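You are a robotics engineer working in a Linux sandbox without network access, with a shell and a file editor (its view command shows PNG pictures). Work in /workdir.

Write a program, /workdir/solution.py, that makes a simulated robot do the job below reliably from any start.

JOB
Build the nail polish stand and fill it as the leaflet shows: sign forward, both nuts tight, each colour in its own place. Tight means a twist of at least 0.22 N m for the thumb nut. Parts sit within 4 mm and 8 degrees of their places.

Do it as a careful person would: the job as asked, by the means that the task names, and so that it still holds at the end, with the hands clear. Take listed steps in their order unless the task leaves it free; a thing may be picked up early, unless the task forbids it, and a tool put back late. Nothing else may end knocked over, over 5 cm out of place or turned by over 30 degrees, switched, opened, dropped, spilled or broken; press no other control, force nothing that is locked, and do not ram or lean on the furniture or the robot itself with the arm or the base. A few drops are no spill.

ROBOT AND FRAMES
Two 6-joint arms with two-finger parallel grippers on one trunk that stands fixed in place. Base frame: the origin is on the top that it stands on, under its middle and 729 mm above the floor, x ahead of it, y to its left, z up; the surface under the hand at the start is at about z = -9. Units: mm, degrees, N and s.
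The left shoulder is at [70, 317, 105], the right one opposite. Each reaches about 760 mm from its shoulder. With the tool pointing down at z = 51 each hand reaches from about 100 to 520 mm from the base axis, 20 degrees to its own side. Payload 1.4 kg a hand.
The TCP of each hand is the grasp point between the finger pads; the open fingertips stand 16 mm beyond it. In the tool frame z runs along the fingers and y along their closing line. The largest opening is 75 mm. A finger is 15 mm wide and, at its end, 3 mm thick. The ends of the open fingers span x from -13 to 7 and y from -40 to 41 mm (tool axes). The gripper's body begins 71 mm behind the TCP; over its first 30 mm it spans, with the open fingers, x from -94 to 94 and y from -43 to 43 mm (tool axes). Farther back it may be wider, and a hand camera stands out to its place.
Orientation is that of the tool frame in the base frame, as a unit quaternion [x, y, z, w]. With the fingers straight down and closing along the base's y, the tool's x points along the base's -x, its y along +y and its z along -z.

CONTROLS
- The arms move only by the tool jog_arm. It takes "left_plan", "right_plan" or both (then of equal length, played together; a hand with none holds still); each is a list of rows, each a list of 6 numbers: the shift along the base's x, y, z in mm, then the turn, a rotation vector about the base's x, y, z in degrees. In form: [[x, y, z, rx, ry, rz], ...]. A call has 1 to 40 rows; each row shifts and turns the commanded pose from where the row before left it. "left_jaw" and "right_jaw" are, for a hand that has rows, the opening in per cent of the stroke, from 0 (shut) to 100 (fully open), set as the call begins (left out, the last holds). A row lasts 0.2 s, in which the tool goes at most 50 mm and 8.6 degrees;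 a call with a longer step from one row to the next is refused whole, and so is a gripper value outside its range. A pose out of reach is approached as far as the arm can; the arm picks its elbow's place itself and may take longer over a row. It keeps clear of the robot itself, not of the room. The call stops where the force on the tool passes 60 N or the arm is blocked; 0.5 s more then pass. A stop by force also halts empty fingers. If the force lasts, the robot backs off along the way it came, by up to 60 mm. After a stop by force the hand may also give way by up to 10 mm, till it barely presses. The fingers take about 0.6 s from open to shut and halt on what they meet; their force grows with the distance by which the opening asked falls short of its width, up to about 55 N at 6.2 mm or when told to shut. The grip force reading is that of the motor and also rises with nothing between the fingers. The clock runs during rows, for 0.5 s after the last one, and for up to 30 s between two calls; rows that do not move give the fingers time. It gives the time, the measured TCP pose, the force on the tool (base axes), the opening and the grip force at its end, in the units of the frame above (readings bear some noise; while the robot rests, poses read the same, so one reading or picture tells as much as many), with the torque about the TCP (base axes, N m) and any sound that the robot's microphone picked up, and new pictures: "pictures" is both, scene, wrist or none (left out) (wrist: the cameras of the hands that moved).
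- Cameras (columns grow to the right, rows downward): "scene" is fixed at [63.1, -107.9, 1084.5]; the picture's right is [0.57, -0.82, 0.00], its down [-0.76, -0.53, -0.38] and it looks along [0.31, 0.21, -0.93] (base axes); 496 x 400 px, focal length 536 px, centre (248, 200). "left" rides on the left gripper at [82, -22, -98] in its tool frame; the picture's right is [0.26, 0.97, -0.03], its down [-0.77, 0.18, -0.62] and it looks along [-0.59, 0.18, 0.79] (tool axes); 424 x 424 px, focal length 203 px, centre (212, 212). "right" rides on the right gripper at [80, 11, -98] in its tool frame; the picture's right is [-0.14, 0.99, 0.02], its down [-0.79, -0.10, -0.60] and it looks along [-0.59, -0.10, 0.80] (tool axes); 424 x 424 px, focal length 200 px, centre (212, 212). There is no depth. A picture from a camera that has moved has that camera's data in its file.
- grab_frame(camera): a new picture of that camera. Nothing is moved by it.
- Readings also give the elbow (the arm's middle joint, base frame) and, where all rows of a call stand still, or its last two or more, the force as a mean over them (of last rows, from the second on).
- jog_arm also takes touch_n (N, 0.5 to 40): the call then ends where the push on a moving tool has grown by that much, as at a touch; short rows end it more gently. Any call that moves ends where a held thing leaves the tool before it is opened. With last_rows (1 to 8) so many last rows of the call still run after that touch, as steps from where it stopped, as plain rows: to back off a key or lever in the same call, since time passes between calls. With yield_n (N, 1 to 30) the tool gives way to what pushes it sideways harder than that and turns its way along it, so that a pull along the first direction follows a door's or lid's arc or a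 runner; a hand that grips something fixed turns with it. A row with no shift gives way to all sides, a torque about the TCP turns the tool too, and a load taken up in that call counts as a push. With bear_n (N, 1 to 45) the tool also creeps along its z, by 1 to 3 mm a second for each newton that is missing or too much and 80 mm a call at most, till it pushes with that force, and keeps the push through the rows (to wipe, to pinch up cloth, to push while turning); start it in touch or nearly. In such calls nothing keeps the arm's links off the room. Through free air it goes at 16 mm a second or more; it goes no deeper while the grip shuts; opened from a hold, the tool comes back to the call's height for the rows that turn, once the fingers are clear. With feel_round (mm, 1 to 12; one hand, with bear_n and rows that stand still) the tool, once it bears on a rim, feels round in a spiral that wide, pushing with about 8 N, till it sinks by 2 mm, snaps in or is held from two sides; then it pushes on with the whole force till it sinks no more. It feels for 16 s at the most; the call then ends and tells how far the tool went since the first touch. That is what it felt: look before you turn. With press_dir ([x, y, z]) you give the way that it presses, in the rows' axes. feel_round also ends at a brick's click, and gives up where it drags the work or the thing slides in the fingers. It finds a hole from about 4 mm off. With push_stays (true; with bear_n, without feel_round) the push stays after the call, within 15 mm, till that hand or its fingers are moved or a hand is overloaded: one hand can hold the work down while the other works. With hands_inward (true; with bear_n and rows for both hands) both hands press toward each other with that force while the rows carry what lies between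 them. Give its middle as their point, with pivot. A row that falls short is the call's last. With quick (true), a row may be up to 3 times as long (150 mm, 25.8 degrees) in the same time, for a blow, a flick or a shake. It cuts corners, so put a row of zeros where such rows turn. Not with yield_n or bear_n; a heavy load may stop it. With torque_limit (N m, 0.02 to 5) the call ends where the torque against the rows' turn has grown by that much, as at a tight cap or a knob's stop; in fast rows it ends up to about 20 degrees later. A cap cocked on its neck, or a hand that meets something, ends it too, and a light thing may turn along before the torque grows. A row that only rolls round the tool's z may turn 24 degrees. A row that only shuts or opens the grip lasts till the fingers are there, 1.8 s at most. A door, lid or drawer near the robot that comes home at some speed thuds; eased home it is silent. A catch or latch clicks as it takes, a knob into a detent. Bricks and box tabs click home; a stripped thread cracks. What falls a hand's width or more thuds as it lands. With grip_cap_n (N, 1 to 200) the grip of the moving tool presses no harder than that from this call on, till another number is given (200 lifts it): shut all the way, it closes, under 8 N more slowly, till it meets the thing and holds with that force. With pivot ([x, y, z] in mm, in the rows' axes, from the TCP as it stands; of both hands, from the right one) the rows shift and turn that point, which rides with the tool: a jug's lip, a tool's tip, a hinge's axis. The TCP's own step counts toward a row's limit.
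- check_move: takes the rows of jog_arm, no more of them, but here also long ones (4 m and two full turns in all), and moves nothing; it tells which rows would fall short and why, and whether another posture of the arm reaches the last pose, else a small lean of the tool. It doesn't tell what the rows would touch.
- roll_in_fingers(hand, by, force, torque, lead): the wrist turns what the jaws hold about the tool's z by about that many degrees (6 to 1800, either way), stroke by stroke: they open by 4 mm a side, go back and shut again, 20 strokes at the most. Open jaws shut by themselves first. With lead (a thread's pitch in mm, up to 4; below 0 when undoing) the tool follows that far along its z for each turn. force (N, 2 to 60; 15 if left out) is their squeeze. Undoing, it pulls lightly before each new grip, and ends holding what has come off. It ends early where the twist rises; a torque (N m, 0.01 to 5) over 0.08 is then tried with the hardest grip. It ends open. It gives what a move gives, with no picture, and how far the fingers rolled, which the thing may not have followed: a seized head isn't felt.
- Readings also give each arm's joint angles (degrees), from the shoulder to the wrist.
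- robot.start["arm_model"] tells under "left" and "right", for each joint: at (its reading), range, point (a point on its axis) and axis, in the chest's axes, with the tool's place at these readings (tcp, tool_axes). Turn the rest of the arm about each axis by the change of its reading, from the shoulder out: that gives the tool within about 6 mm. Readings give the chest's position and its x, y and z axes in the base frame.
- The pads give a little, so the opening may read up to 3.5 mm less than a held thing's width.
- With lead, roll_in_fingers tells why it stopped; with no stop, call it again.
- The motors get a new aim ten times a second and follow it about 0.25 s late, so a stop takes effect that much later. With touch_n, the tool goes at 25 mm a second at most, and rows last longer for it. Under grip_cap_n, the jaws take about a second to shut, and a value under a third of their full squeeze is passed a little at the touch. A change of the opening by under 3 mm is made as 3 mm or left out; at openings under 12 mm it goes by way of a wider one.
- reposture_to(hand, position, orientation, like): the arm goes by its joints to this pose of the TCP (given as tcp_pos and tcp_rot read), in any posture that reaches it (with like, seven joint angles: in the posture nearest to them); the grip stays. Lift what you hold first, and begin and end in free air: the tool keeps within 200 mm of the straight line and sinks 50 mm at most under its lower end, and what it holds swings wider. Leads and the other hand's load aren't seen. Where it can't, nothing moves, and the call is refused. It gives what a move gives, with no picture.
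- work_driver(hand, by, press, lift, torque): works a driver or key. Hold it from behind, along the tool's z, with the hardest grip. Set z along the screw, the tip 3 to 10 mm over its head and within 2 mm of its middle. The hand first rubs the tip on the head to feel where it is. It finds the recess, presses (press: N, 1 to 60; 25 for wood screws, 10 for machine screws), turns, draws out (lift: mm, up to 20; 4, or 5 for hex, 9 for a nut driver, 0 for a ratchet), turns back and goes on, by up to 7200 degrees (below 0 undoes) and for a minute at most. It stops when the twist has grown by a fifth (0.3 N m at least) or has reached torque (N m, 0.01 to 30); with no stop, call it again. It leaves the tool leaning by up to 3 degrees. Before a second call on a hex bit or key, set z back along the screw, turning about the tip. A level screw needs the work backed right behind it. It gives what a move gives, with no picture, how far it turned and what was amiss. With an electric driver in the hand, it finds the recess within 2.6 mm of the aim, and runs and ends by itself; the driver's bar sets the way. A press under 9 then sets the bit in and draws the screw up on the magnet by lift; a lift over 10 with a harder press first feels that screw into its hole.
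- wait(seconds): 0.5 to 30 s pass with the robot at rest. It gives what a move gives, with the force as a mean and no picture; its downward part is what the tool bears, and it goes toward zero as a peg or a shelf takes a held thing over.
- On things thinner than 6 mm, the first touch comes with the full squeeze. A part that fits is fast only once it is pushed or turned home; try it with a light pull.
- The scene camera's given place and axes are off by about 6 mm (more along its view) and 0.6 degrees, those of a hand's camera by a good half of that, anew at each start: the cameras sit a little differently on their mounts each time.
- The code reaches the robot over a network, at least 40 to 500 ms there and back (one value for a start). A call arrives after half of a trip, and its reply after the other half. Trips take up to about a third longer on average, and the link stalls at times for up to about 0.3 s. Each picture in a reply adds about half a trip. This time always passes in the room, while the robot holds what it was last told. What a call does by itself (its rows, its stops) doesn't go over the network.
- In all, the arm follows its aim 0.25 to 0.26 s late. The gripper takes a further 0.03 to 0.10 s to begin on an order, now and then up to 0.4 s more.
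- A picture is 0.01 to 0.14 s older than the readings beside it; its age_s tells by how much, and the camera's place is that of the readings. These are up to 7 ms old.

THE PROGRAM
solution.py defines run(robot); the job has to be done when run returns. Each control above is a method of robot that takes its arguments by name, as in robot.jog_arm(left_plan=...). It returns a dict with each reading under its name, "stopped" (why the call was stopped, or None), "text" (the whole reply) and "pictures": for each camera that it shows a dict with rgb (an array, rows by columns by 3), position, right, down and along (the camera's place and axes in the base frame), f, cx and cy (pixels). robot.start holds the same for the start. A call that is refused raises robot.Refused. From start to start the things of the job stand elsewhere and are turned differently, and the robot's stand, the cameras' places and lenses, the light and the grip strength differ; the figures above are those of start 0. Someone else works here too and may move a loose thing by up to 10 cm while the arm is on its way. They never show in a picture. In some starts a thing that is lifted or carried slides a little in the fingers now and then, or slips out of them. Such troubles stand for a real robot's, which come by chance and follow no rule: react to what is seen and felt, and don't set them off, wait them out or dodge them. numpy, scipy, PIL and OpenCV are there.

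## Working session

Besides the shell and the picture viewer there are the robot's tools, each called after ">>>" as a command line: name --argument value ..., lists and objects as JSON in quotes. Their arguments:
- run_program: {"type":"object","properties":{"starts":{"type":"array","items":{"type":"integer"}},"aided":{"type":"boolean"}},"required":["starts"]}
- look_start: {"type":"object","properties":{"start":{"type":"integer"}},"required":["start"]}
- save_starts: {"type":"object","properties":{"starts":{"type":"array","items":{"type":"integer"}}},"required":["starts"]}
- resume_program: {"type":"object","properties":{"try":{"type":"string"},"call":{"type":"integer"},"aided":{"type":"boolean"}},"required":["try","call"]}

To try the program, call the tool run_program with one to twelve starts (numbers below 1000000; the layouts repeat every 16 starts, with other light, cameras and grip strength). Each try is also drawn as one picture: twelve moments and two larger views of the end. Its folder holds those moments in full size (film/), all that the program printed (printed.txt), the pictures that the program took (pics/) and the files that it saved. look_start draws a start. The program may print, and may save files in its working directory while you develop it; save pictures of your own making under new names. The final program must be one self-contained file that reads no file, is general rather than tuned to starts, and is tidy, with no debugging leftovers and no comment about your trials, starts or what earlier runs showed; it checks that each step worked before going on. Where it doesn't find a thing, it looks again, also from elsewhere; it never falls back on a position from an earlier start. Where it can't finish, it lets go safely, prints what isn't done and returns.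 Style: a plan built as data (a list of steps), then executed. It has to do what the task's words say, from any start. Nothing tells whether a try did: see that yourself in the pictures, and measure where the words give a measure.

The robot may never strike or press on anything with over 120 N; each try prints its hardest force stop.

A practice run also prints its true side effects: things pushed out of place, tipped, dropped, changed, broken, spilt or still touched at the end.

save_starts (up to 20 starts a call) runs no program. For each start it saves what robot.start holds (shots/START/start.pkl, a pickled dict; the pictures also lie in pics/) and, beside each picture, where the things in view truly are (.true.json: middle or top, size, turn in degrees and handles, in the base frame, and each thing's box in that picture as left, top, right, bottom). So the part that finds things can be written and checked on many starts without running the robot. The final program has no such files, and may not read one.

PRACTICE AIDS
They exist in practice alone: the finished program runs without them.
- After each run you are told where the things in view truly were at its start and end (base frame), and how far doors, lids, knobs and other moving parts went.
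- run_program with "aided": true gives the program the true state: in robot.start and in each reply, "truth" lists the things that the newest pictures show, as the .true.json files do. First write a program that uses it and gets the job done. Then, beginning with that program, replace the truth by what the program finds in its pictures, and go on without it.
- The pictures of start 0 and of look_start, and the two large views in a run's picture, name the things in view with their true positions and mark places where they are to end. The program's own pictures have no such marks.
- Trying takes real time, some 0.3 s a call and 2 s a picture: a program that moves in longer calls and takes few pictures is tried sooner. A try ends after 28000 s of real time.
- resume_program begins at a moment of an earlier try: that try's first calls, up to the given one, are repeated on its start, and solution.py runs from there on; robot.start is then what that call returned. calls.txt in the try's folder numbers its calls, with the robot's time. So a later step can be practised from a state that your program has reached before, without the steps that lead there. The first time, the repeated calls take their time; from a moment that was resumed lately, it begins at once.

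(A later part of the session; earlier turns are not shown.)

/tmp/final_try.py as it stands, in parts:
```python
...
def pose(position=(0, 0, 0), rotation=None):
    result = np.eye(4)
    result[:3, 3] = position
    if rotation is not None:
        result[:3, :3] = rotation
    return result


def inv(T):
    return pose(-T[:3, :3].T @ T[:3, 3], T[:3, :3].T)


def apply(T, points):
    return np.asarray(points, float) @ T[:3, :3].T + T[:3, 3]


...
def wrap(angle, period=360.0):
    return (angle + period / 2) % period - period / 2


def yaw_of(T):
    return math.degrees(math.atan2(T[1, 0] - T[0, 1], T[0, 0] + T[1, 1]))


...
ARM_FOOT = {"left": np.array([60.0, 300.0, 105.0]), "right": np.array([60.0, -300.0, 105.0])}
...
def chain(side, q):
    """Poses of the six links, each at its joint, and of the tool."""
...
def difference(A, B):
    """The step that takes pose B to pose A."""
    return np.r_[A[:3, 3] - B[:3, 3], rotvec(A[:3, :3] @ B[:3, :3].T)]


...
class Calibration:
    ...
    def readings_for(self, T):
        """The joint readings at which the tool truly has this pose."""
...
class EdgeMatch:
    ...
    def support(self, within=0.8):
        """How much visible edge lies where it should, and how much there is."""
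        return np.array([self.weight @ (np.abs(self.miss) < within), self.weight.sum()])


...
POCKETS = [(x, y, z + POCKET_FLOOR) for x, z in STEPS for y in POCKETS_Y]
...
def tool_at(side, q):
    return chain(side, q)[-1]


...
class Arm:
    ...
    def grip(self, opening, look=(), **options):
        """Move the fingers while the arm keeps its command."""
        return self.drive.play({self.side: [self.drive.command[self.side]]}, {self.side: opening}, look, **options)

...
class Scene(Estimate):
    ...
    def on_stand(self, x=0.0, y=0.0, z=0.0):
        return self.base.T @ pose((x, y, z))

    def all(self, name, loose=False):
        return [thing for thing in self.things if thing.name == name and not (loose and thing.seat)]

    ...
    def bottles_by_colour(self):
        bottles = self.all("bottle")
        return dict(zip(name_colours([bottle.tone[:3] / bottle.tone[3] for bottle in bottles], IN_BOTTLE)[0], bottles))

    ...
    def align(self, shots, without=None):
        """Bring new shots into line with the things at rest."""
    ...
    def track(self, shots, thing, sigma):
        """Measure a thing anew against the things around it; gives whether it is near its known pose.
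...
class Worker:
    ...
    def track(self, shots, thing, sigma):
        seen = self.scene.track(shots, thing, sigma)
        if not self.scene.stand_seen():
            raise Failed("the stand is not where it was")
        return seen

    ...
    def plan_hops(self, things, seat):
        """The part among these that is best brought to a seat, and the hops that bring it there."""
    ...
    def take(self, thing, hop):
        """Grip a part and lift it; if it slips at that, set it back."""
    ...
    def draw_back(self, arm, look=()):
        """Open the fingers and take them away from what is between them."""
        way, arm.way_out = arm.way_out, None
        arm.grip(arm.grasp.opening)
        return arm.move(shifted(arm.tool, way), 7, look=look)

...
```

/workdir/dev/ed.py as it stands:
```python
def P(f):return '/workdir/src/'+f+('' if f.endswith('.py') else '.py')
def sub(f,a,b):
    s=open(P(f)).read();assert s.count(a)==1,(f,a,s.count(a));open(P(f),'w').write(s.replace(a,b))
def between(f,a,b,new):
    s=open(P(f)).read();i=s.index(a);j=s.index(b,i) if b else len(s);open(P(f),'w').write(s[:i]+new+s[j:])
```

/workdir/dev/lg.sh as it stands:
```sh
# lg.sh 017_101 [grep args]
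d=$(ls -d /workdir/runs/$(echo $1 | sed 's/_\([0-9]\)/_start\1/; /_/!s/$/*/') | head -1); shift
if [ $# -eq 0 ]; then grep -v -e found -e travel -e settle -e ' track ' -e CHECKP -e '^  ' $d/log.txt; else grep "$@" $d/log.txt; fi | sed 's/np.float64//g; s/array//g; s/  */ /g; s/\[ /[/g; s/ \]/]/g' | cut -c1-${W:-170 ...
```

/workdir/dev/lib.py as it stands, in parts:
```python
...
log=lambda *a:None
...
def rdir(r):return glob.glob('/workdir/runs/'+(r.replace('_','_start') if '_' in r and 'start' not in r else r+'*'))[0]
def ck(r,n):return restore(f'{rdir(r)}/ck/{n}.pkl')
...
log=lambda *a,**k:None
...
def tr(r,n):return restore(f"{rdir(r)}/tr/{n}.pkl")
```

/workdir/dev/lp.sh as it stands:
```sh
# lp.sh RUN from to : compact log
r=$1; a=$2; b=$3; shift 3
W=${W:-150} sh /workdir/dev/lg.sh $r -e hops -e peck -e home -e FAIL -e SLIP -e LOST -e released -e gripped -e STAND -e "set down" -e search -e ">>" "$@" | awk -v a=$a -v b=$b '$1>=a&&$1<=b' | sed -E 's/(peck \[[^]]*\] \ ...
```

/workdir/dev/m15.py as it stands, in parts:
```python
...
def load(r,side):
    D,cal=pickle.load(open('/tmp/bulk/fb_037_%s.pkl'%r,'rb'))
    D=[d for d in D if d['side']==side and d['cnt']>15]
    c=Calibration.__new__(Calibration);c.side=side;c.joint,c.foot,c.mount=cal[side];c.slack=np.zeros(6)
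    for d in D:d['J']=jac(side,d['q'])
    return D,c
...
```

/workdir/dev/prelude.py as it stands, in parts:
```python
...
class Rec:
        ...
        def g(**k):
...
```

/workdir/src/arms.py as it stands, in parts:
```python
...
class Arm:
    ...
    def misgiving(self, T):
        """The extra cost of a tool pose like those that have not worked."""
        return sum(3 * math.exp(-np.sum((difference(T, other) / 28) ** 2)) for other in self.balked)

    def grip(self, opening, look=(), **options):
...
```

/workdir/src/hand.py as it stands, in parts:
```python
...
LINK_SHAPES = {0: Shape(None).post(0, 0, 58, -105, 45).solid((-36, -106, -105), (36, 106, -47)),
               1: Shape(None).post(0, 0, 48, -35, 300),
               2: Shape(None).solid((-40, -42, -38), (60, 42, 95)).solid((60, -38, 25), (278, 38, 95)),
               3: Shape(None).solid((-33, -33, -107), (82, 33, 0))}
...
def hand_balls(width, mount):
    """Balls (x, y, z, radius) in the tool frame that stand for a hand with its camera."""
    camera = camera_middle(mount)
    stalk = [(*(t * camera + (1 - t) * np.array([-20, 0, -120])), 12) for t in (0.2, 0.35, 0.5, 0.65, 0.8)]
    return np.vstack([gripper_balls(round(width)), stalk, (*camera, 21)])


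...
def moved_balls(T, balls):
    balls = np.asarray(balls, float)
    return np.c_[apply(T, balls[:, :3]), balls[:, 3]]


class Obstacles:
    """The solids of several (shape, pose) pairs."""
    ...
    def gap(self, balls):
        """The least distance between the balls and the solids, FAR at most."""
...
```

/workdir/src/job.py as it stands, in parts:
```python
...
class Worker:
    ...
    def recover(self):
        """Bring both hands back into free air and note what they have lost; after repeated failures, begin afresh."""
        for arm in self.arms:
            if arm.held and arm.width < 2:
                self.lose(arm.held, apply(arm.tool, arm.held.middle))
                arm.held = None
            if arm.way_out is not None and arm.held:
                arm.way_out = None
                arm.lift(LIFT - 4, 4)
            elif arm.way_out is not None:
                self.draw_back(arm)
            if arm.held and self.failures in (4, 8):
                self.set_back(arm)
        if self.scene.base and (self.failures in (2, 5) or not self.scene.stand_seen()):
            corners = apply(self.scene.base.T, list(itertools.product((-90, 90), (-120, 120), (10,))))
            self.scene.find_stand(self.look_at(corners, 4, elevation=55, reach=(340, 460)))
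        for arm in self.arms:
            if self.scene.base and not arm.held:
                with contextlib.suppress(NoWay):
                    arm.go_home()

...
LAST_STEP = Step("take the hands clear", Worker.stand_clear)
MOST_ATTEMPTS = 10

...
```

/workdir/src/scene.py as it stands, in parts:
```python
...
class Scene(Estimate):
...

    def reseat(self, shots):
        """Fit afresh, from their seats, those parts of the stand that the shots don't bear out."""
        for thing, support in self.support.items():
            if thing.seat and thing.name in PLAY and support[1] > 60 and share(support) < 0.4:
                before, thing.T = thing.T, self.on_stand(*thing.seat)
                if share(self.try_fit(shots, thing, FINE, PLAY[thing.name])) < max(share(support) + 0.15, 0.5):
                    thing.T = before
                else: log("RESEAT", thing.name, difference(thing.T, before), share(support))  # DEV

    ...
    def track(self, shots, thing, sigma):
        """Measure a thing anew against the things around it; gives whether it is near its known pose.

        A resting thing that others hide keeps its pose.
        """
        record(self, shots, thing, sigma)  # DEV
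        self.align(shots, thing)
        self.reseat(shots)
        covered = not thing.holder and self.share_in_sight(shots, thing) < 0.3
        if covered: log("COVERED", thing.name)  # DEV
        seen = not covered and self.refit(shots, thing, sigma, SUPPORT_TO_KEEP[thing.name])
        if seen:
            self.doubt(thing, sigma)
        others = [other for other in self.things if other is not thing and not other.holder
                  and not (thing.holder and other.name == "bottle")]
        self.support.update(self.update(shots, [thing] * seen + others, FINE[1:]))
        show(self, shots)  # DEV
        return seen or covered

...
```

```bash
cd /workdir; W=420 sh dev/lg.sh 038_237 -e hops | awk '$1>=900&&$1<=1000'; sh dev/lp.sh 038_237 900 940;  sh dev/lp.sh 038_237 991 1010; W=420 sh dev/lg.sh 038_221 -e hops | tail -12 | awk 'length>150'; cd dev; cat > m24.py <<'E'
from lib import *
r=sys.argv[1];last=None
for n in sorted(int(f[:-4]) for f in os.listdir(rdir(r)+'/tr')):
    if int(sys.argv[2])<=n<=int(sys.argv[3]):
        E,S,t,sig=tr(r,n);o=np.mean([(inv(E.on_stand(*x.seat))@x.T)[:3,3] for x in E.all('side') if x.seat],0)
        if last is None or np.abs(o-last).max()>.5:
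            last=o;print(n,t.name,o,difference(inv(E.bench)@E.base.T,pose())[[0,1,5]],E.support.get(E.base),[E.support.get(x) for x in E.all('side')])
E
python m24.py 038_237 150 790
```

```text
917 1828 hops [('left', (5.3), ([-8., 0., 20.]), ([1., 0., -0.]), ([-80.6 , -286.71, -3.02])), ('right', (5.9), ([-7.52, 0. , 22.74]), ([0.94, 0. , -0.34]), ([-9. , -22.5, 55.]))]
972 1952 hops [('right', (2.6), ([-11.37, -0.05, 19.67]), ([0.92, -0. , -0.38]), ([-99. , -282.12, -3.01])), ('left', (7.0), ([-7.52, 0. , 22.74]), ([0.94, 0. , -0.34]), ([-9. , -22.5, 55.]))]
912 peck [-0.8 0.4 -3.7] [-0.2 0.9 -0.4] 0. 0. 4.0
913 home [0.4 0.4] [0.0 0.2 0.4 0.3 -1.1 -0.2]
917 released [-0.1 0.3 -0.1 -0.1 0.4 0.0]
917 hops [('left', (5.3), ([-8., 0., 20.]), ([1., 0., -0.]), ([-80.6 , -286.7, -3.0])), ('right', (5.9), ([-7.5, 0. , 22.7]), ([0.9, 0. , -0
924 gripped 26.3 26.2 [-1.2 0.3 -1.7 0.0 0.2 -0.3]
933 set down [-1.9 1.0 1.9 -0.0 0.3 0.4]
934 set down [-1.5 1.3 1.6 -0.2 0.3 -0.1]
935 set down [-2.4 1.0 1.4 -0.3 0.2 -0.4]
939 released [-1.4 2.8 1.2 -0.1 0.3 -1.7]
1002 peck [0.9 -0.8 -4.3] [-0. 0.2 -0.3] 0. 0. 4.0
1003 home [0.5 0.5] [1.8 -0.4 0.5 0.2 -0.0 -0.4]
1007 released [2.5 -0.5 0.1 -0.3 -0.7 0.3]
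1007 hops [('left', (2.4), ([-1.0, 0. , 59.8]), ([0.3, 0. , -0.9]), ([-9. , -67.5, 55.]))]
1008 >> CHECK left hand would fall short: row 2, 3 (row 2: the arm would meet the other arm; short by 18.0 mm and 5.0 degrees; another posture of
682 1408 hops [('left', (2.8), ([-0.52, 0. , 59.95]), ([0.17, 0. , -0.98]), ([-49.06, -209.06, -16.28])), ('left', (2.1), ([-1.93, 0. , 59.3]), ([0.64, 0. , -0.77]), ([35. , 22.5, 80.]))]
817 1708 hops [('left', (5.0), ([-8., 0., 20.]), ([1., 0., -0.]), ([11.53, -235.58, -3.])), ('right', (6.4), ([-7.52, 0. , 22.74]), ([0.94, 0. , -0.34]), ([-9. , -22.5, 55.]))]
152 side [-0.6   0.35  0.  ] [ 0.11 -0.51  0.11] [0. 0.] [array([0., 0.]), array([204.57, 217.57])]
225 shelf [-0.08  0.08 -0.04] [ 0.18 -0.15 -0.05] [226.44 279.52] [array([23.77, 28.37]), array([109.88, 128.56])]
303 nut [-0.06  0.65 -0.21] [ 0.05 -0.38 -0.06] [0. 0.] [array([54.55, 64.52]), array([46.9, 66.4])]
489 nut [-0.57  0.92 -0.18] [-0.04 -0.02 -0.21] [0. 0.] [array([67.83, 76.18]), array([0., 0.])]
496 nut [-0.6   2.03 -0.18] [ 1.7  -8.38 -0.28] [ 5. 12.] [array([23.92, 36.23]), array([0., 0.])]
516 nut [-0.83  4.15 -0.19] [ 3.19 -4.02 -0.34] [46.91 89.46] [array([0., 0.]), array([101.07, 150.95])]
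528 nut [-0.33  4.59 -0.18] [ 2.23 -4.4  -0.18] [50.95 93.24] [array([0., 0.]), array([121.46, 142.45])]
655 nut [ 0.05  5.11 -0.11] [ 0.43 -5.4  -0.07] [ 8.99 20.03] [array([23.46, 27.09]), array([ 96.82, 111.21])]
683 nut [ 0.13  4.44 -0.03] [ 0.45 -3.71 -0.13] [ 8. 15.] [array([19.45, 22.08]), array([ 87.79, 105.27])]
709 bottle [0.26 5.46 0.05] [ 0.08 -6.05  0.26] [53.   67.34] [array([79.99, 89.55]), array([0., 0.])]
752 bottle [0.54 5.97 0.04] [-0.18 -5.6   0.09] [ 89.94 154.22] [array([71.03, 87.56]), array([22.17, 30.37])]
787 bottle [0.26 5.47 0.06] [ 0.62 -0.94 -0.01] [ 55.14 195.97] [array([ 9.58, 24.19]), array([0., 5.])]
```

```bash
cd /workdir/dev; cat > m25.py <<'E'
from lib import *
for d in sorted(glob.glob('/workdir/runs/%s_*'%sys.argv[1])):
    r=os.path.basename(d);O=[]
    for n in sorted(int(f[:-4]) for f in os.listdir(d+'/ck')):
        E=ck(r,n)[0].scene
        o=[np.r_[T[:3,3],wrap(yaw_of(T),180)] for x in E.things if x.seat and x.name in('side','shelf') for T in [inv(E.on_stand(*x.seat))@x.T]]
        if len(o)>2:O.append(np.median(o,0))
    O=np.array(O);print(r,np.abs(O).max(0),O[-1])
E
python m25.py 038 >/tmp/a1 & python m25.py 035 > /tmp/a2; wait; cat /tmp/a1 /tmp/a2;  sh lg.sh 038_237 -e ALIGN -e RESEAT -e twist -e ' nut \[' | awk '$1>=480&&$1<=520'; for d in ../runs/038_*; do echo -n "$(grep -c RESEAT $d/log.txt)/$(grep -c COVERED $d/log.txt)/$(grep -c ALIGN $d/log.txt) "; done
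```

```text
038_start207 [1.12 0.64 0.32 0.64] [-0.34 -0.39 -0.08  0.09]
038_start208 [0.99 0.97 0.43 0.22] [-0.28  0.14 -0.28 -0.18]
038_start209 [0.5  0.68 0.32 0.24] [ 0.04 -0.68 -0.05  0.  ]
038_start210 [1.13 0.72 0.24 0.26] [ 0.22 -0.02 -0.13 -0.1 ]
038_start211 [0.45 0.64 0.19 0.54] [ 0.01 -0.38 -0.04 -0.04]
038_start213 [0.58 0.52 0.32 0.32] [-0.19 -0.19 -0.03 -0.1 ]
038_start221 [0.97 0.77 0.29 0.42] [ 0.07 -0.58 -0.16  0.21]
038_start222 [0.83 0.78 0.35 0.31] [-0.28 -0.08 -0.21 -0.13]
038_start223 [0.72 0.87 0.44 0.25] [-0.03 -0.38 -0.17 -0.17]
038_start224 [1.04 0.66 0.38 0.5 ] [ 0.07  0.14 -0.19  0.01]
038_start237 [0.66 5.75 0.33 0.34] [ 0.03 -0.31  0.01  0.02]
038_start238 [0.61 0.36 0.36 0.16] [ 0.21  0.1  -0.01 -0.08]
035_start187 [0.65 1.94 0.25 0.27] [-0.65 -0.63 -0.08 -0.2 ]
035_start188 [1.04 0.46 0.38 0.19] [-0.18 -0.12 -0.22 -0.12]
035_start191 [1.05 0.67 0.24 0.13] [ 0.1  -0.3  -0.1  -0.05]
035_start192 [0.61 0.84 0.33 0.39] [ 0.25 -0.38 -0.29  0.09]
035_start193 [0.63 0.31 0.16 0.46] [-0.59  0.05 -0.15 -0.15]
035_start195 [1.34 0.99 0.18 0.41] [-0.   -0.15 -0.08 -0.01]
035_start196 [0.62 0.69 0.23 0.26] [-0.27 -0.51 -0.09 -0.03]
035_start199 [0.87 0.79 0.2  0.34] [ 0.02  0.11 -0.11 -0.23]
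035_start200 [1.24 0.66 0.29 0.41] [ 0.05 -0.6  -0.28  0.08]
035_start205 [0.92 1.08 0.35 0.4 ] [ 0.4  -0.08 -0.21 -0.1 ]
035_start206 [0.48 0.48 0.26 0.18] [ 0.15  0.42 -0.19 -0.09]
481 982 track nut [0.4 -0.08 -0.11 -0.1 -0.06 0.01] 0.79 37.94
481 982 twist 8.00 0.20 0.01 23.70 [0.88 -1.55 1.51 -0.89 -1.19 -2.21]
482 984 twist 12.00 0.09 0.01 23.30 [0.67 -0.94 1.08 -0.45 -0.96 -1.47]
483 985 twist 16.00 -0.05 0.01 22.90 [0.8 -1.44 1.53 -0.91 -0.91 -1.11]
484 986 twist 20.00 0.00 0.01 22.20 [0.75 -1.2 1.36 -0.8 -0.85 -0.66]
485 988 twist 24.00 0.16 0.01 22.20 [0.74 -0.94 1.07 -0.59 -1.23 -1.95]
487 990 track nut [1.77 1.97 -0.97 0.45 -0.79 0.04] 0.85 39.00
487 990 twist 28.00 0.28 0.01 22.20 [0.35 -1.05 1.18 -0.68 -1.04 -2.83]
489 992 track nut [0.35 0.16 -0.05 -0.31 -0.38 0.01] 0.86 41.06
489 992 twist 32.00 0.40 -0.01 22.20 [0.32 -1.07 1.38 -1.3 -0.85 -3.08]
491 995 track nut [-0.57 0.3 0.16 0. 0.55 -0.04] 0.84 40.94
491 995 twist 36.00 0.46 -0.03 22.20 [0.44 -0.63 1.47 -1.22 -0.87 -3.43]
493 998 ALIGN right [0.55 0.53 0.18 0.05 0.6] 147.89
493 998 track nut [-1.51 4.02 0.06 0.5 0.18 -0.01] 0.81 60.10
493 998 nut [0.43 1.31 0.09]
496 1001 track nut [0.16 -0.29 -0.06 -0.36 0.18 0.01] 0.80 72.73
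496 1001 nut [0.55 1.04 0.06]
500 1015 track nut [-1.6 -0.29 -0.07 0.62 0.76 0.01] 0.91 53.05
502 1019 track nut [-0.54 0.27 0.45 0.23 0.24 -0.] 0.90 52.60
509 1028 track nut [-1.08 0.11 1.12 -0.01 -0.22 -0.03] 0.82 32.19
514 1037 ALIGN left [0.65 0.64] 273.72
514 1037 ALIGN right [0.45 0.39 0.4 0.15 0.53] 370.67
514 1037 track nut [0.6 -0.3 -0.73 0.22 -0.37 -0.02] 0.83 38.46
516 1040 ALIGN left [0.67 0.63 0.44 0.65] 335.89
516 1040 ALIGN right [0.66 0.65 0.23 0.13 0.63] 370.66
516 1040 track nut [-0.36 -0.1 0.28 0.11 -0.49 -0.03] 0.82 39.78
517 1043 track nut [0.45 -0.03 -0.51 -0.09 0.33 0.06] 0.84 38.83
518 1046 track nut [-0.76 0.11 0.74 -0.12 -1.28 0.03] 0.82 39.42
519 1048 track nut [-0.1 0.04 -0. 0.14 -0.33 -0.09] 0.89 39.42
0/0/1 0/0/3 0/0/0 0/0/0 0/0/1 0/0/0 1/0/0 0/0/11 1/0/7 0/0/1 1/0/14 0/0/2 
```

```bash
cd /workdir; sed -n 1,135p src/hand.py; cat dev/e6.py
```

```text
# ---------------------------------------------------------------- the hand in its own camera

# Cuts through a finger from its tip up: z, x of its back edge, thickness.
FINGER_CUTS = ((16, -6, 2.8), (-10, -29, 7.2), (-30, -50, 16), (-50, -76, 25), (-62, -97, 30), (-72, -97, 32))
FINGER_FRONT = 7.0


def finger_shape(way):
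    """The edges of a finger that its hand's camera sees against the background."""
    shape = Shape(None).solid((-97, -1, -110), (-96, 1, -109))
    shape.line((5.9, way * 3.36, 12.55), (6.1, way * 7.31, -10.45), EX, way * EY / 5 - EX)
    shape.line((6.1, way * 9.32, -15.45), (6.4, way * 22.11, -46.45), EX, way * EY / 5 - EX)
    shape.line((5.9, -way * 0.5, 15.75), (5.9, way * 1.5, 15.75), EX, EZ)
    shape.line((-7.2, -way * 0.17, 13.55), (-27.5, way * 0.57, -8.45), -way * EY, -EX)
    if way > 0:
        shape.line((6.4, -32, -62.95), (6.4, -25, -62.95), EX, EZ)
    return shape


FINGER_SHAPES = {way: finger_shape(way) for way in (-1, 1)}


def fingers_in(shot):
    fingers = [Thing("finger", shape, pose(way * EY * shot.width[shot.side] / 2))
               for way, shape in FINGER_SHAPES.items()]
    for finger in fingers:
        finger.holder = shot.side
    return fingers


def mount_shift(shots):
    """How far a hand's camera sits from its given place: its fingers stay dark while the background changes."""
    shot, tool = shots[0], shots[0].tool[shots[0].side][0]
    light = cv2.GaussianBlur(np.log(np.mean([shot.rgb.max(2) for shot in shots], 0, np.float32) + 10), (0, 0), 0.7)
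    shifts, scores = np.array(list(itertools.product(np.arange(-12, 12.1, 0.75), repeat=3))), 0
    for finger in fingers_in(shot):
        edges = EdgeMatch(shot, finger.shape, finger.pose_in(shot), [], 0)
        for point, normal in zip(apply(finger.pose_in(shot), edges.points), edges.normal):
            pixels = shot.project(point - shifts @ tool[:3, :3].T)
            scores += np.tanh(2 * (sample(light, pixels + 1.5 * normal) - sample(light, pixels - 1.5 * normal)))
    return shifts[scores.argmax()]


def hand_mask(shot):
    mask = np.zeros(shot.rgb.shape[:2], np.uint8)
    half = shot.width[shot.side] / 2
    pieces = [[(x, y, z) for x in (-97, 8) for y in (-45, 45) for z in (-63, -140)]]
    for way in (-1, 1):
        for cuts in zip(FINGER_CUTS, FINGER_CUTS[1:]):
            pieces.append([(x, way * (half + y), z) for z, back, thick in cuts
                           for x in (back, FINGER_FRONT - 1) for y in (0, thick)])
    for piece in pieces:
        pixels = np.clip(shot.project(apply(shot.tool[shot.side][0], piece)), -2000, 2000)
        cv2.fillConvexPoly(mask, cv2.convexHull(np.round(pixels).astype(np.int32)), 1)
    return mask


def clear_of_hand(shot):
    """1 where the shot shows something else than its own hand."""
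    if "clear" not in shot.maps:
        shot.maps["clear"] = 1 - cv2.dilate(hand_mask(shot), np.ones((5, 5), np.uint8))
    return shot.maps["clear"]


# ---------------------------------------------------------------- the room that an arm takes

FINGER_LEVELS = (16, 11, 6, 0, -6, -13, -21, -30, -40, -51, -62)
LINK_SHAPES = {0: Shape(None).post(0, 0, 58, -105, 45).solid((-36, -106, -105), (36, 106, -47)),
               1: Shape(None).post(0, 0, 48, -35, 300),
               2: Shape(None).solid((-40, -42, -38), (60, 42, 95)).solid((60, -38, 25), (278, 38, 95)),
               3: Shape(None).solid((-33, -33, -107), (82, 33, 0))}
LINK_BALLS = {1: [(0, 0, z, 48) for z in (170, 220, 264)],
              2: [(x, 0, 60, 42) for x in (45, 95, 145, 195, 245)],
              3: [(0, 0, -74, 36), (62, 0, -74, 36), (50, 0, -30, 30)]}


def finger_cut(z):
    """The x of a finger's back edge and its thickness at this z."""
    levels, backs, widths = np.array(FINGER_CUTS[::-1], float).T
    return np.interp(z, levels, backs), np.interp(z, levels, widths)


def camera_middle(mount):
    return apply(mount, (0, 0, -16))


@functools.lru_cache(None)
def gripper_balls(width):
    balls = []
    for z in FINGER_LEVELS:
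        back, thick = finger_cut(z)
        for x in np.linspace(back, FINGER_FRONT, 3 + int(-back / 14)):
            balls += [(x, way * (width / 2 + y), z, 0) for way in (-1, 1) for y in (0, thick)]
    balls += [(x, y, z, 10) for x in np.linspace(-88, -1, 6) for y in np.linspace(-36, 36, 6) for z in (-72, -96)]
    balls += [(x, y, -84, 10) for x in (-88, -1) for y in np.linspace(-36, 36, 6)]
    return np.array(balls + [(-44, 0, z, 31) for z in (-105, -122, -140)], float)


def hand_balls(width, mount):
    """Balls (x, y, z, radius) in the tool frame that stand for a hand with its camera."""
    camera = camera_middle(mount)
    stalk = [(*(t * camera + (1 - t) * np.array([-20, 0, -120])), 12) for t in (0.2, 0.35, 0.5, 0.65, 0.8)]
    return np.vstack([gripper_balls(round(width)), stalk, (*camera, 21)])


def hand_shape(width, mount):
    camera = camera_middle(mount)
    shape = Shape(None).solid((-97, -45, -105), (8, 45, -63)).post(-44, 0, 30, -166, -105)
    shape.solid(camera - 17, camera + 17).solid((-20, min(camera[1], 0) - 8, -130), (camera[0], max(camera[1], 0) + 8, -106))
    for low, high in zip(FINGER_LEVELS, FINGER_LEVELS[1:]):
        back, thick = finger_cut(high)
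        for way in (-1, 1):
            shape.solid((back, way * (width / 2 - 0.5), low + 1), (FINGER_FRONT + 1, way * (width / 2 + thick + 1), high))
    return shape


def arm_solids(calibration, q, width):
    """The (shape, pose) pairs of an arm with its hand."""
    frames = calibration.frames(q)
    links = [(shape, frames[link]) for link, shape in LINK_SHAPES.items()]
    return links + [(hand_shape(width, calibration.mount), frames[-1])]


def moved_balls(T, balls):
    balls = np.asarray(balls, float)
    return np.c_[apply(T, balls[:, :3]), balls[:, 3]]


class Obstacles:
    """The solids of several (shape, pose) pairs."""

    FAR = 40.0

def run(robot):
    r=Rec(robot);w=Worker(r);rng=np.random.default_rng(0);out=[]
    w.drive.play({s:paced(s,[w.drive.q[s],np.array([w.drive.q[s][0],-10,0,-10,0,0]),HOME[s]]) for s in SIDES},{'left':34,'right':34})
    for a in w.arms:
        s=a.side;T0=tool_at(s,w.drive.command[s]);n=0;B=hand_balls(34,a.calibration.mount)
        while n<450:
            q=rng.uniform((-100,-85,-10,-100,-60,-110),(110,50,84,-3,60,110))
            F=chain(s,q);b=moved_balls(F[-1],B)
            if F[-1][2,2]>-0.2 or (b[:,2]-b[:,3]).min()<0:continue
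            g=Obstacles([(LINK_SHAPES[0],pose(ARM_FOOT[s])),(LINK_SHAPES[1],F[1])]).gap(b)
            if not -30<g<35:continue
            t=robot.check_move(**{s+'_plan':[difference(tool_at(s,HOME[s]+(q-HOME[s])*(k+1)/4),tool_at(s,HOME[s]+(q-HOME[s])*k/4)).round(3).tolist() for k in range(4)]})['text']
            out.append((s,q,t,a.calibration.mount));n+=1
    pickle.dump(out,open('chk.pkl','wb'))
```

```bash
cd /workdir/dev; sed -n 135,160p ../src/hand.py; cat > m26.py <<'E'
from lib import *
import re
for n in (766,773,807):
    w,=ck('038_224',n);E=w.scene;a=w.arms[0];seat=(-9.,-67.5,55.)
    seat=[p for p in POCKETS if np.allclose(p,seat)][0];t=E.bottles_by_colour()[w.colours[seat]];_,h=w.plan_hops([t],seat);h=h[0]
    T=t.T@h.take.turn@h.grip.T;q=a.calibration.readings_for(T);B=hand_balls(h.grip.opening,a.calibration.mount)
    for nm,X,F in(('true',T,a.calibration.foot),('read',tool_at('left',q),pose(ARM_FOOT['left']))):
        O=Obstacles([(LINK_SHAPES[0],F)]);g=[O.gap(b[None]) for b in moved_balls(X,B)];k=np.argmin(g);print(n,nm,X[:3,3],X[:3,2],X[:3,0],round(g[k],1),B[k],moved_balls(X,B)[k,:3]-ARM_FOOT['left'])
D=pickle.load(open(rdir('036')+'/chk.pkl','rb'));o=[]
for s,q,t,m in D:
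    F=chain(s,q);B=hand_balls(34,m);b=moved_balls(F[-1],B);O=Obstacles([(LINK_SHAPES[0],pose(ARM_FOOT[s]))]);g1=Obstacles([(LINK_SHAPES[1],F[1])]).gap(b);g0=O.gap(b)
    if g1>12 and g0<30:
        k=np.argmin([O.gap(x[None]) for x in b]);o.append((g0,'body' in t,B[k],b[k,:3]-ARM_FOOT[s],t[28:40],re.findall('short by ([0-9.]+)',t)))
for x in sorted(o,key=lambda x:-x[0]):
    if x[1] and x[0]>-6 or -6<x[0]<5:print(round(x[0],1),*x[1:])
E
python m26.py
```

```text
    def __init__(self, placed):
        self.centre = np.vstack([apply(T, shape.solids[:, :3]) for shape, T in placed])
        self.axes = np.array([T[:3, :3] for shape, T in placed for _ in shape.solids])
        solids = np.vstack([shape.solids for shape, _ in placed])
        self.half, self.is_round = solids[:, 3:6], solids[:, 6] > 0
        self.extent = np.einsum("nij,nj->ni", np.abs(self.axes), self.half) + self.FAR

    def gap(self, balls):
        """The least distance between the balls and the solids, FAR at most."""
        low, high = (balls[:, :3] - balls[:, 3:]).min(0), (balls[:, :3] + balls[:, 3:]).max(0)
        near = ((self.centre + self.extent > low) & (self.centre - self.extent < high)).all(1)
        if not near.any():
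            return self.FAR
        offset = np.abs(self.axes[near].transpose(0, 2, 1) @ (balls[:, :3].T - self.centre[near, :, None]))
        is_round = self.is_round[near]
        offset[is_round, 0], offset[is_round, 1] = np.hypot(offset[is_round, 0], offset[is_round, 1]), -99
        offset -= self.half[near, :, None]
        distance = np.sqrt((np.maximum(offset, 0) ** 2).sum(1)) + np.minimum(offset.max(1), 0)
        return min(self.FAR, (distance - balls[:, 3]).min())


UPPER_ARM = Obstacles([(LINK_SHAPES[1], pose())])
766 true [113.07 392.64  60.41] [-0.  0. -1.] [-1.   -0.07  0.  ] 6.0 [ 7. 17. 16.  0.] [ 44.82 109.14 -60.51]
766 read [108.11 400.95  66.19] [-0.05  0.07 -1.  ] [-1.   -0.05  0.05] 5.2 [  7. -17.  16.   0.] [ 41.17  84.71 -55.61]
773 true [113.14 393.37  60.46] [-0.34 -0.02 -0.94] [-0.94 -0.07  0.34] 1.2 [ 7. 17. 16.  0.] [ 39.79 109.41 -57.13]
773 read [108.98 400.93  66.49] [-0.38  0.04 -0.92] [-0.92 -0.05  0.38] 1.0 [  7. -17.  16.   0.] [ 36.98  84.2  -51.55]
807 true [114.3  392.63  64.75] [-0.31  0.07 -0.95] [-0.93  0.17  0.31] 1.3 [  7.  -16.8  16.    0. ] [ 39.78  78.38 -53.43]
807 read [111.75 400.24  71.48] [-0.34  0.13 -0.93] [-0.92  0.19  0.36] 0.3 [  7.  -16.8  16.    0. ] [ 36.24  87.28 -46.89]
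16.8 True [-88.  36. -72.  10.] [  7.16 123.32 -26.6 ]  row 4 (row  ['36.0']
12.1 True [  93.35   18.16 -106.2    21.  ] [ -0.28 139.07 -68.87]  row 4 (row  ['39.0']
6.7 True [ 7.  19.8 16.   0. ] [ -4.36 112.66 -65.86]  row 4 (row  ['16.0']
6.3 True [  87.12  -21.77 -106.52   21.  ] [-63.11 -84.57 -44.24] row 4 (row 4 ['37.0']
4.8 False [  93.35   18.16 -106.2    21.  ] [ 37.3  -59.72  67.61]  []
4.7 False [-84.  47. -62.   0.] [ 24.45 110.11 -44.76]  []
4.4 False [-58. -47. -62.   0.] [  37.06 -110.29  -47.86]  []
4.3 False [  93.35   18.16 -106.2    21.  ] [ 58.17 -48.64  62.89]  []
4.0 False [-35.8 -36.  -72.   10. ] [  43.   -118.03  -46.02]  []
3.8 False [-97. -47. -62.   0.] [ 60.77 -10.2   46.08]  []
3.5 False [ -1.  36. -72.  10.] [ 12.65 -66.59  54.35]  []
3.4 False [  7. -33. -30.   0.] [-50.38  35.16  44.61]  []
3.0 False [-3.82 23.52 -6.    0.  ] [58.86  6.06 47.73]  []
2.1 False [-88.   -7.2 -84.   10. ] [-46.11 111.8  -43.65]  []
2.0 True [  87.12  -21.77 -106.52   21.  ] [ 72.4   36.2  -66.89] row 3, 4 (ro ['29.0']
1.9 False [  87.12  -21.77 -106.52   21.  ] [ 16.7  124.12 -33.02]  []
1.5 True [  87.12  -21.77 -106.52   21.  ] [ 58.53  73.18 -61.41] row 4 (row 4 ['12.0']
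1.5 False [-53.2  36.  -72.   10. ] [ -41.36 -115.26  -42.73]  []
1.2 False [  93.35   18.16 -106.2    21.  ] [ 73.31 -26.39  54.92]  []
1.2 False [-53.2  36.  -72.   10. ] [ -43.53 -114.3   -51.21]  []
1.1 True [-97. -47. -62.   0.] [ -0.37 101.65 -45.89]  row 4 (row  ['19.0']
0.7 True [  93.35   18.16 -106.2    21.  ] [ 79.64   1.1  -59.14]  row 4 (row  ['45.0']
0.5 False [  87.12  -21.77 -106.52   21.  ] [  9.25 127.3  -43.75]  []
-0.3 False [-84.  47. -62.   0.] [ 35.72 -98.18 -54.85]  []
-0.6 False [  7.  -19.8  16.    0. ] [ 35.41 103.25 -59.82]  []
-0.7 True [-97. -47. -62.   0.] [  9.42 105.34 -54.63] row 4 (row 4 ['12.0']
-0.9 True [  93.35   18.16 -106.2    21.  ] [ -18.57 -126.11  -54.1 ]  row 4 (row  ['13.0']
-0.9 True [  87.12  -21.77 -106.52   21.  ] [ -4.61 -87.2  -26.9 ] row 4 (row 4 ['107.0']
-0.9 True [  87.12  -21.77 -106.52   21.  ] [ 74.18 -24.42 -75.77] row 3, 4 (ro ['40.0']
-2.2 True [  70.68   14.53 -108.96   12.  ] [ 45.48  99.98 -44.5 ]  row 4 (row  ['11.0']
-2.2 True [  93.35   18.16 -106.2    21.  ] [ 20.26 124.8  -50.17]  row 4 (row  ['33.0']
-2.3 False [  93.35   18.16 -106.2    21.  ] [-61.48  43.12  52.57]  []
-2.6 False [  7.  -19.8  16.    0. ] [ 26.23 103.44 -57.24]  []
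-3.1 True [-97. -17. -62.   0.] [-13.52 102.91 -52.68] row 4 (row 4 ['19.0']
-3.1 False [  87.12  -21.77 -106.52   21.  ] [ 49.68 117.5  -67.35]  []
-3.4 False [-88.  36. -96.  10.] [ 42.62  95.24 -47.65]  []
-4.3 True [ 7.  19.8 16.   0. ] [ -8.09 101.67 -60.84]  row 4 (row  ['31.0']
-4.6 True [-97. -47. -62.   0.] [ 21.52  95.38 -51.62] row 4 (row 4 ['9.0']
-4.6 False [  93.35   18.16 -106.2    21.  ] [  46.05 -118.91  -62.65]  []
-4.7 True [-27.2  33.  -30.    0. ] [  25.83 -101.34  -56.97] row 4 (row 4 ['18.0']
-4.9 True [  93.35   18.16 -106.2    21.  ] [  5.39 122.13 -82.91]  row 4 (row  ['38.0']
```

```bash
cd /workdir; sh dev/lp.sh 038_238 205 275 -e track -e settle | cut -c1-130; sh dev/lp.sh 038_237 1007 1012 -e travel -e NOWAY
```

```text
205 track shelf [-0.0 0.0 -0.0 -0.0 -0.0 -0.0] 0.8 438.2
205 peck [0.3 0.1 -3.8 0.4 0.1 -4.3] [0.0 0.3 0.0] 0. 0. 4.0
206 track shelf [-0.0 0.0 -0. -0.0 0.0 -0.0] 0.8 405.6
206 home [-0.0 -0.1 -0.1] [0.6 0.0 -0.0 0.0 -0.2 0.1]
210 track shelf [0.2 0.7 -0.1 -0.0 0.1 0.1] 0.9 472.2
210 released [0.3 0.7 -0.1 -0.0 0.1 0.0]
210 hops [('right', (5.3), ([0., 0., 29.]), ([0. , 0.2, -0.9]), ([-8.0, -408.0, -6.3])), ('left', (7.3), ([0., -50., 29.]), ([0. ,
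212 track sign [-0.1 -0.5 -0.8 1.5 -0.8 0.5] 0.7 115.1
212 settle [2.0 0.0 8.0 -1.4 0.9 -0.6]
214 settle [-0.8 0.9 -0.6 0.2 -0.2 0.0]
216 track sign [-0.3 -2.3 0.4 -1.2 0.3 -0.6] 0.5 145.4
216 settle [1.3 2.3 6.8 1.5 -0.8 0.6]
217 settle [1.0 -0.2 2.0 0.0 -0.2 -0.0]
218 settle [0.4 -0.6 -0.6 -0.0 -0.1 -0.2]
219 gripped 4.0 52.6 [0.9 -0.5 -0.6 -0.0 -0.2 -0.1]
222 track sign [-4.6 -0.5 0.0 -0.1 1.2 0.0] 0.8 70.0
222 SLIP [-6.2 -0.6 -0.2 -0.1 1.0 0.0]
225 track sign [-0.1 0.0 0.5 -0.2 0.0 -0.0] 0.7 158.0
225 SLIP [-6.8 -0.7 -0.0 -0.1 0.3 -0.1]
232 track sign [0.7 0.9 -0.4 -0.3 -1.9 1.1] 0.6 115.0
232 released [0.6 0.7 -0.5 -0.5 -2.1 1.1]
232 FAILED the sign slipped in the fingers
236 hops [('right', (2.9), ([0., 0., 29.]), ([0., 0., -1.]), ([-74.1 , -378.9, -16.3])), ('left', (6.7), ([0., -50., 29.]), ([0. ,
238 track sign [1.1 1.3 -0.9 0.6 0.4 0.0] 0.6 137.8
238 settle [-3.1 -3.9 6.9 -0.8 -0.6 -0.6]
239 settle [-0.5 1.0 -0.5 0.2 0.3 0.0]
241 track sign [0.7 -1.0 -1.4 0.3 -0.3 -0.0] 0.6 118.1
241 settle [-0.8 2.1 5.9 -0.3 0.2 0.0]
242 settle [1.6 2.5 1.2 0.2 -0.3 0.0]
243 settle [0.8 1.6 -0.2 0.1 -0.1 0.3]
244 settle [-0.4 0.8 -1.6 -0.0 0.3 0.0]
245 gripped 17.0 53.6 [-0.3 0.4 -1.3 0. 0.3 0.0]
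245 FAILED the fingers missed the sign
264 STAND [-0.0 -0.0 -0. -0. 0. 0.0] [(0.834765955445382), (0.853670591170433), (0.712142487139982), (0.4466740121559097), (0.3646
266 hops [('right', (3.3), ([0., 0., 29.]), ([0., 0., -1.]), ([-3.2, -426.5, -6.3])), ('left', (7.3), ([0., -50., 29.]), ([0. , -0
268 track sign [-2.9 1.8 -0.1 0.5 1.9 0.4] 0.7 155.5
268 settle [1.1 -4.2 7.4 -0.2 -2.2 -0.2]
269 settle [0.6 -1.8 1.7 -0.2 -0.1 -0.1]
271 track sign [2.7 -0.2 0.9 0.1 -1.3 0.0] 0.7 108.5
271 settle [-2.2 -1.1 2.2 -0.0 2.0 0.1]
272 settle [1.7 -1.4 0.1 -0.1 0.0 -0.2]
273 settle [-0.6 -1.2 -2.3 -0.3 0.4 -0.2]
274 settle [-0.4 0.6 -1.9 0.0 0.0 0.0]
275 gripped 4.0 52.5 [1.8 1.5 1.8 0.4 -0.4 0.1]
1007 released [2.5 -0.5 0.1 -0.3 -0.7 0.3]
1007 hops [('left', (2.4), ([-1.0, 0. , 59.8]), ([0.3, 0. , -0.9]), ([-9. , -67.5, 55.]))]
1007 travel left [30.1 -16.1 32.6 -33.5 -0.7 -0.6] 4
1008 >> CHECK left hand would fall short: row 2, 3 (row 2: the arm would meet the other arm; short by 18.0 mm and 5.0 degrees; another posture of
1008 NOWAY left
1008 travel right [-10. -28. 6. -14. 0. 0.] 2
1010 travel left [30.1 -16.1 32.6 -33.5 -0.7 -0.6] 4
```

```bash
cd /workdir/dev; python - <<'E'
from ed import *
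sub('scene','''    def reseat(self, shots):
''','''    def centre_base(self):
        """Keep the base under the sides and shelves, which hide most of it."""
        offsets = [apply(inv(self.on_stand(*thing.seat)), thing.T[:3, 3]) * (1, 1, 0)
                   for thing in self.all("side") + self.all("shelf") if thing.seat]
        if len(offsets) > 3 and np.linalg.norm(offset := np.median(offsets, 0)) > 1.8:
            log("CENTRE", offset)  # DEV
            self.base.T = self.on_stand(*offset)

    def reseat(self, shots):
''')
sub('scene','''        self.align(shots, thing)
        self.reseat(shots)
''','''        self.centre_base()
        self.align(shots, thing)
        self.reseat(shots)
''')
sub('job','''            elif arm.way_out is not None:
                self.draw_back(arm)
''','''            elif arm.way_out is not None:
                with contextlib.suppress(NoWay):
                    self.draw_back(arm)
''')
sub('arms','''        return sum(3 * math.exp(-np.sum((difference(T, other) / 28) ** 2)) for other in self.balked)
''','''        return sum(3 * math.exp(-np.sum((difference(T, other) / near) ** 2)) for other in self.balked for near in (3, 28))
''')
sub('job','MOST_ATTEMPTS = 10','MOST_ATTEMPTS = 12')
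E
cat > m27.py <<'E'
# replay the tracks of a stretch of a run, carrying the estimate of the seated things along
from lib import *
import lib
lib.log=lambda *a,**k:print('    ',*a) if a[0] in('CENTRE','RESEAT') else None
r=sys.argv[1];prev=None
for n in sorted(int(f[:-4]) for f in os.listdir(rdir(r)+'/tr')):
    if int(sys.argv[2])<=n<=int(sys.argv[3]):
        E,S,t,sig=tr(r,n)
        if prev:
            for x in E.things:
                if x.seat and x.index in prev and x.name!='nut':x.T=prev[x.index]
        E.track(S,t,sig);prev={x.index:x.T for x in E.things if x.seat}
        o=np.mean([(inv(E.on_stand(*x.seat))@x.T)[:3,3] for x in E.all('side') if x.seat],0)
        print(n,o,difference(inv(E.bench)@E.base.T,pose())[[0,1,5]],E.support.get(E.base))
E
python m27.py 038_237 489 540
```

```text
489 [-0.71  0.91 -0.18] [ 0.46  0.29 -0.23] [0. 0.]
491 [-0.86  0.88 -0.18] [ 0.77  0.4  -0.25] [0. 0.]
493 [-0.6   2.03 -0.18] [ 1.7  -8.38 -0.28] [ 5. 12.]
496 [-0.28  2.42 -0.19] [ 1.4  -8.84 -0.53] [5. 9.]
     CENTRE [-0.21  1.95  0.  ]
500 [-0.07  0.47 -0.19] [ 1.21 -6.89 -0.53] [0. 0.]
502 [-0.07  0.47 -0.19] [ 1.22 -6.89 -0.52] [0. 0.]
509 [-0.07  0.47 -0.19] [ 1.22 -6.89 -0.52] [0. 0.]
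514 [ 0.45  0.69 -0.19] [ 2.5   1.16 -0.58] [51.66 77.4 ]
516 [ 0.46  0.46 -0.21] [1.07 0.06 0.09] [38.87 68.47]
517 [ 0.3   0.14 -0.21] [1.14 0.22 0.02] [38.05 67.55]
518 [ 0.06  0.04 -0.2 ] [ 1.41  0.12 -0.06] [40.87 67.55]
519 [-0.06 -0.05 -0.18] [ 1.63  0.13 -0.08] [43.25 67.54]
523 [-0.52 -0.08 -0.17] [ 2.06  0.15 -0.05] [60.48 86.3 ]
528 [-0.61 -0.13 -0.15] [ 1.85  0.19 -0.05] [0. 0.]
531 [-0.67 -0.13 -0.14] [ 1.31 -0.24 -0.13] [ 7.48 10.25]
```

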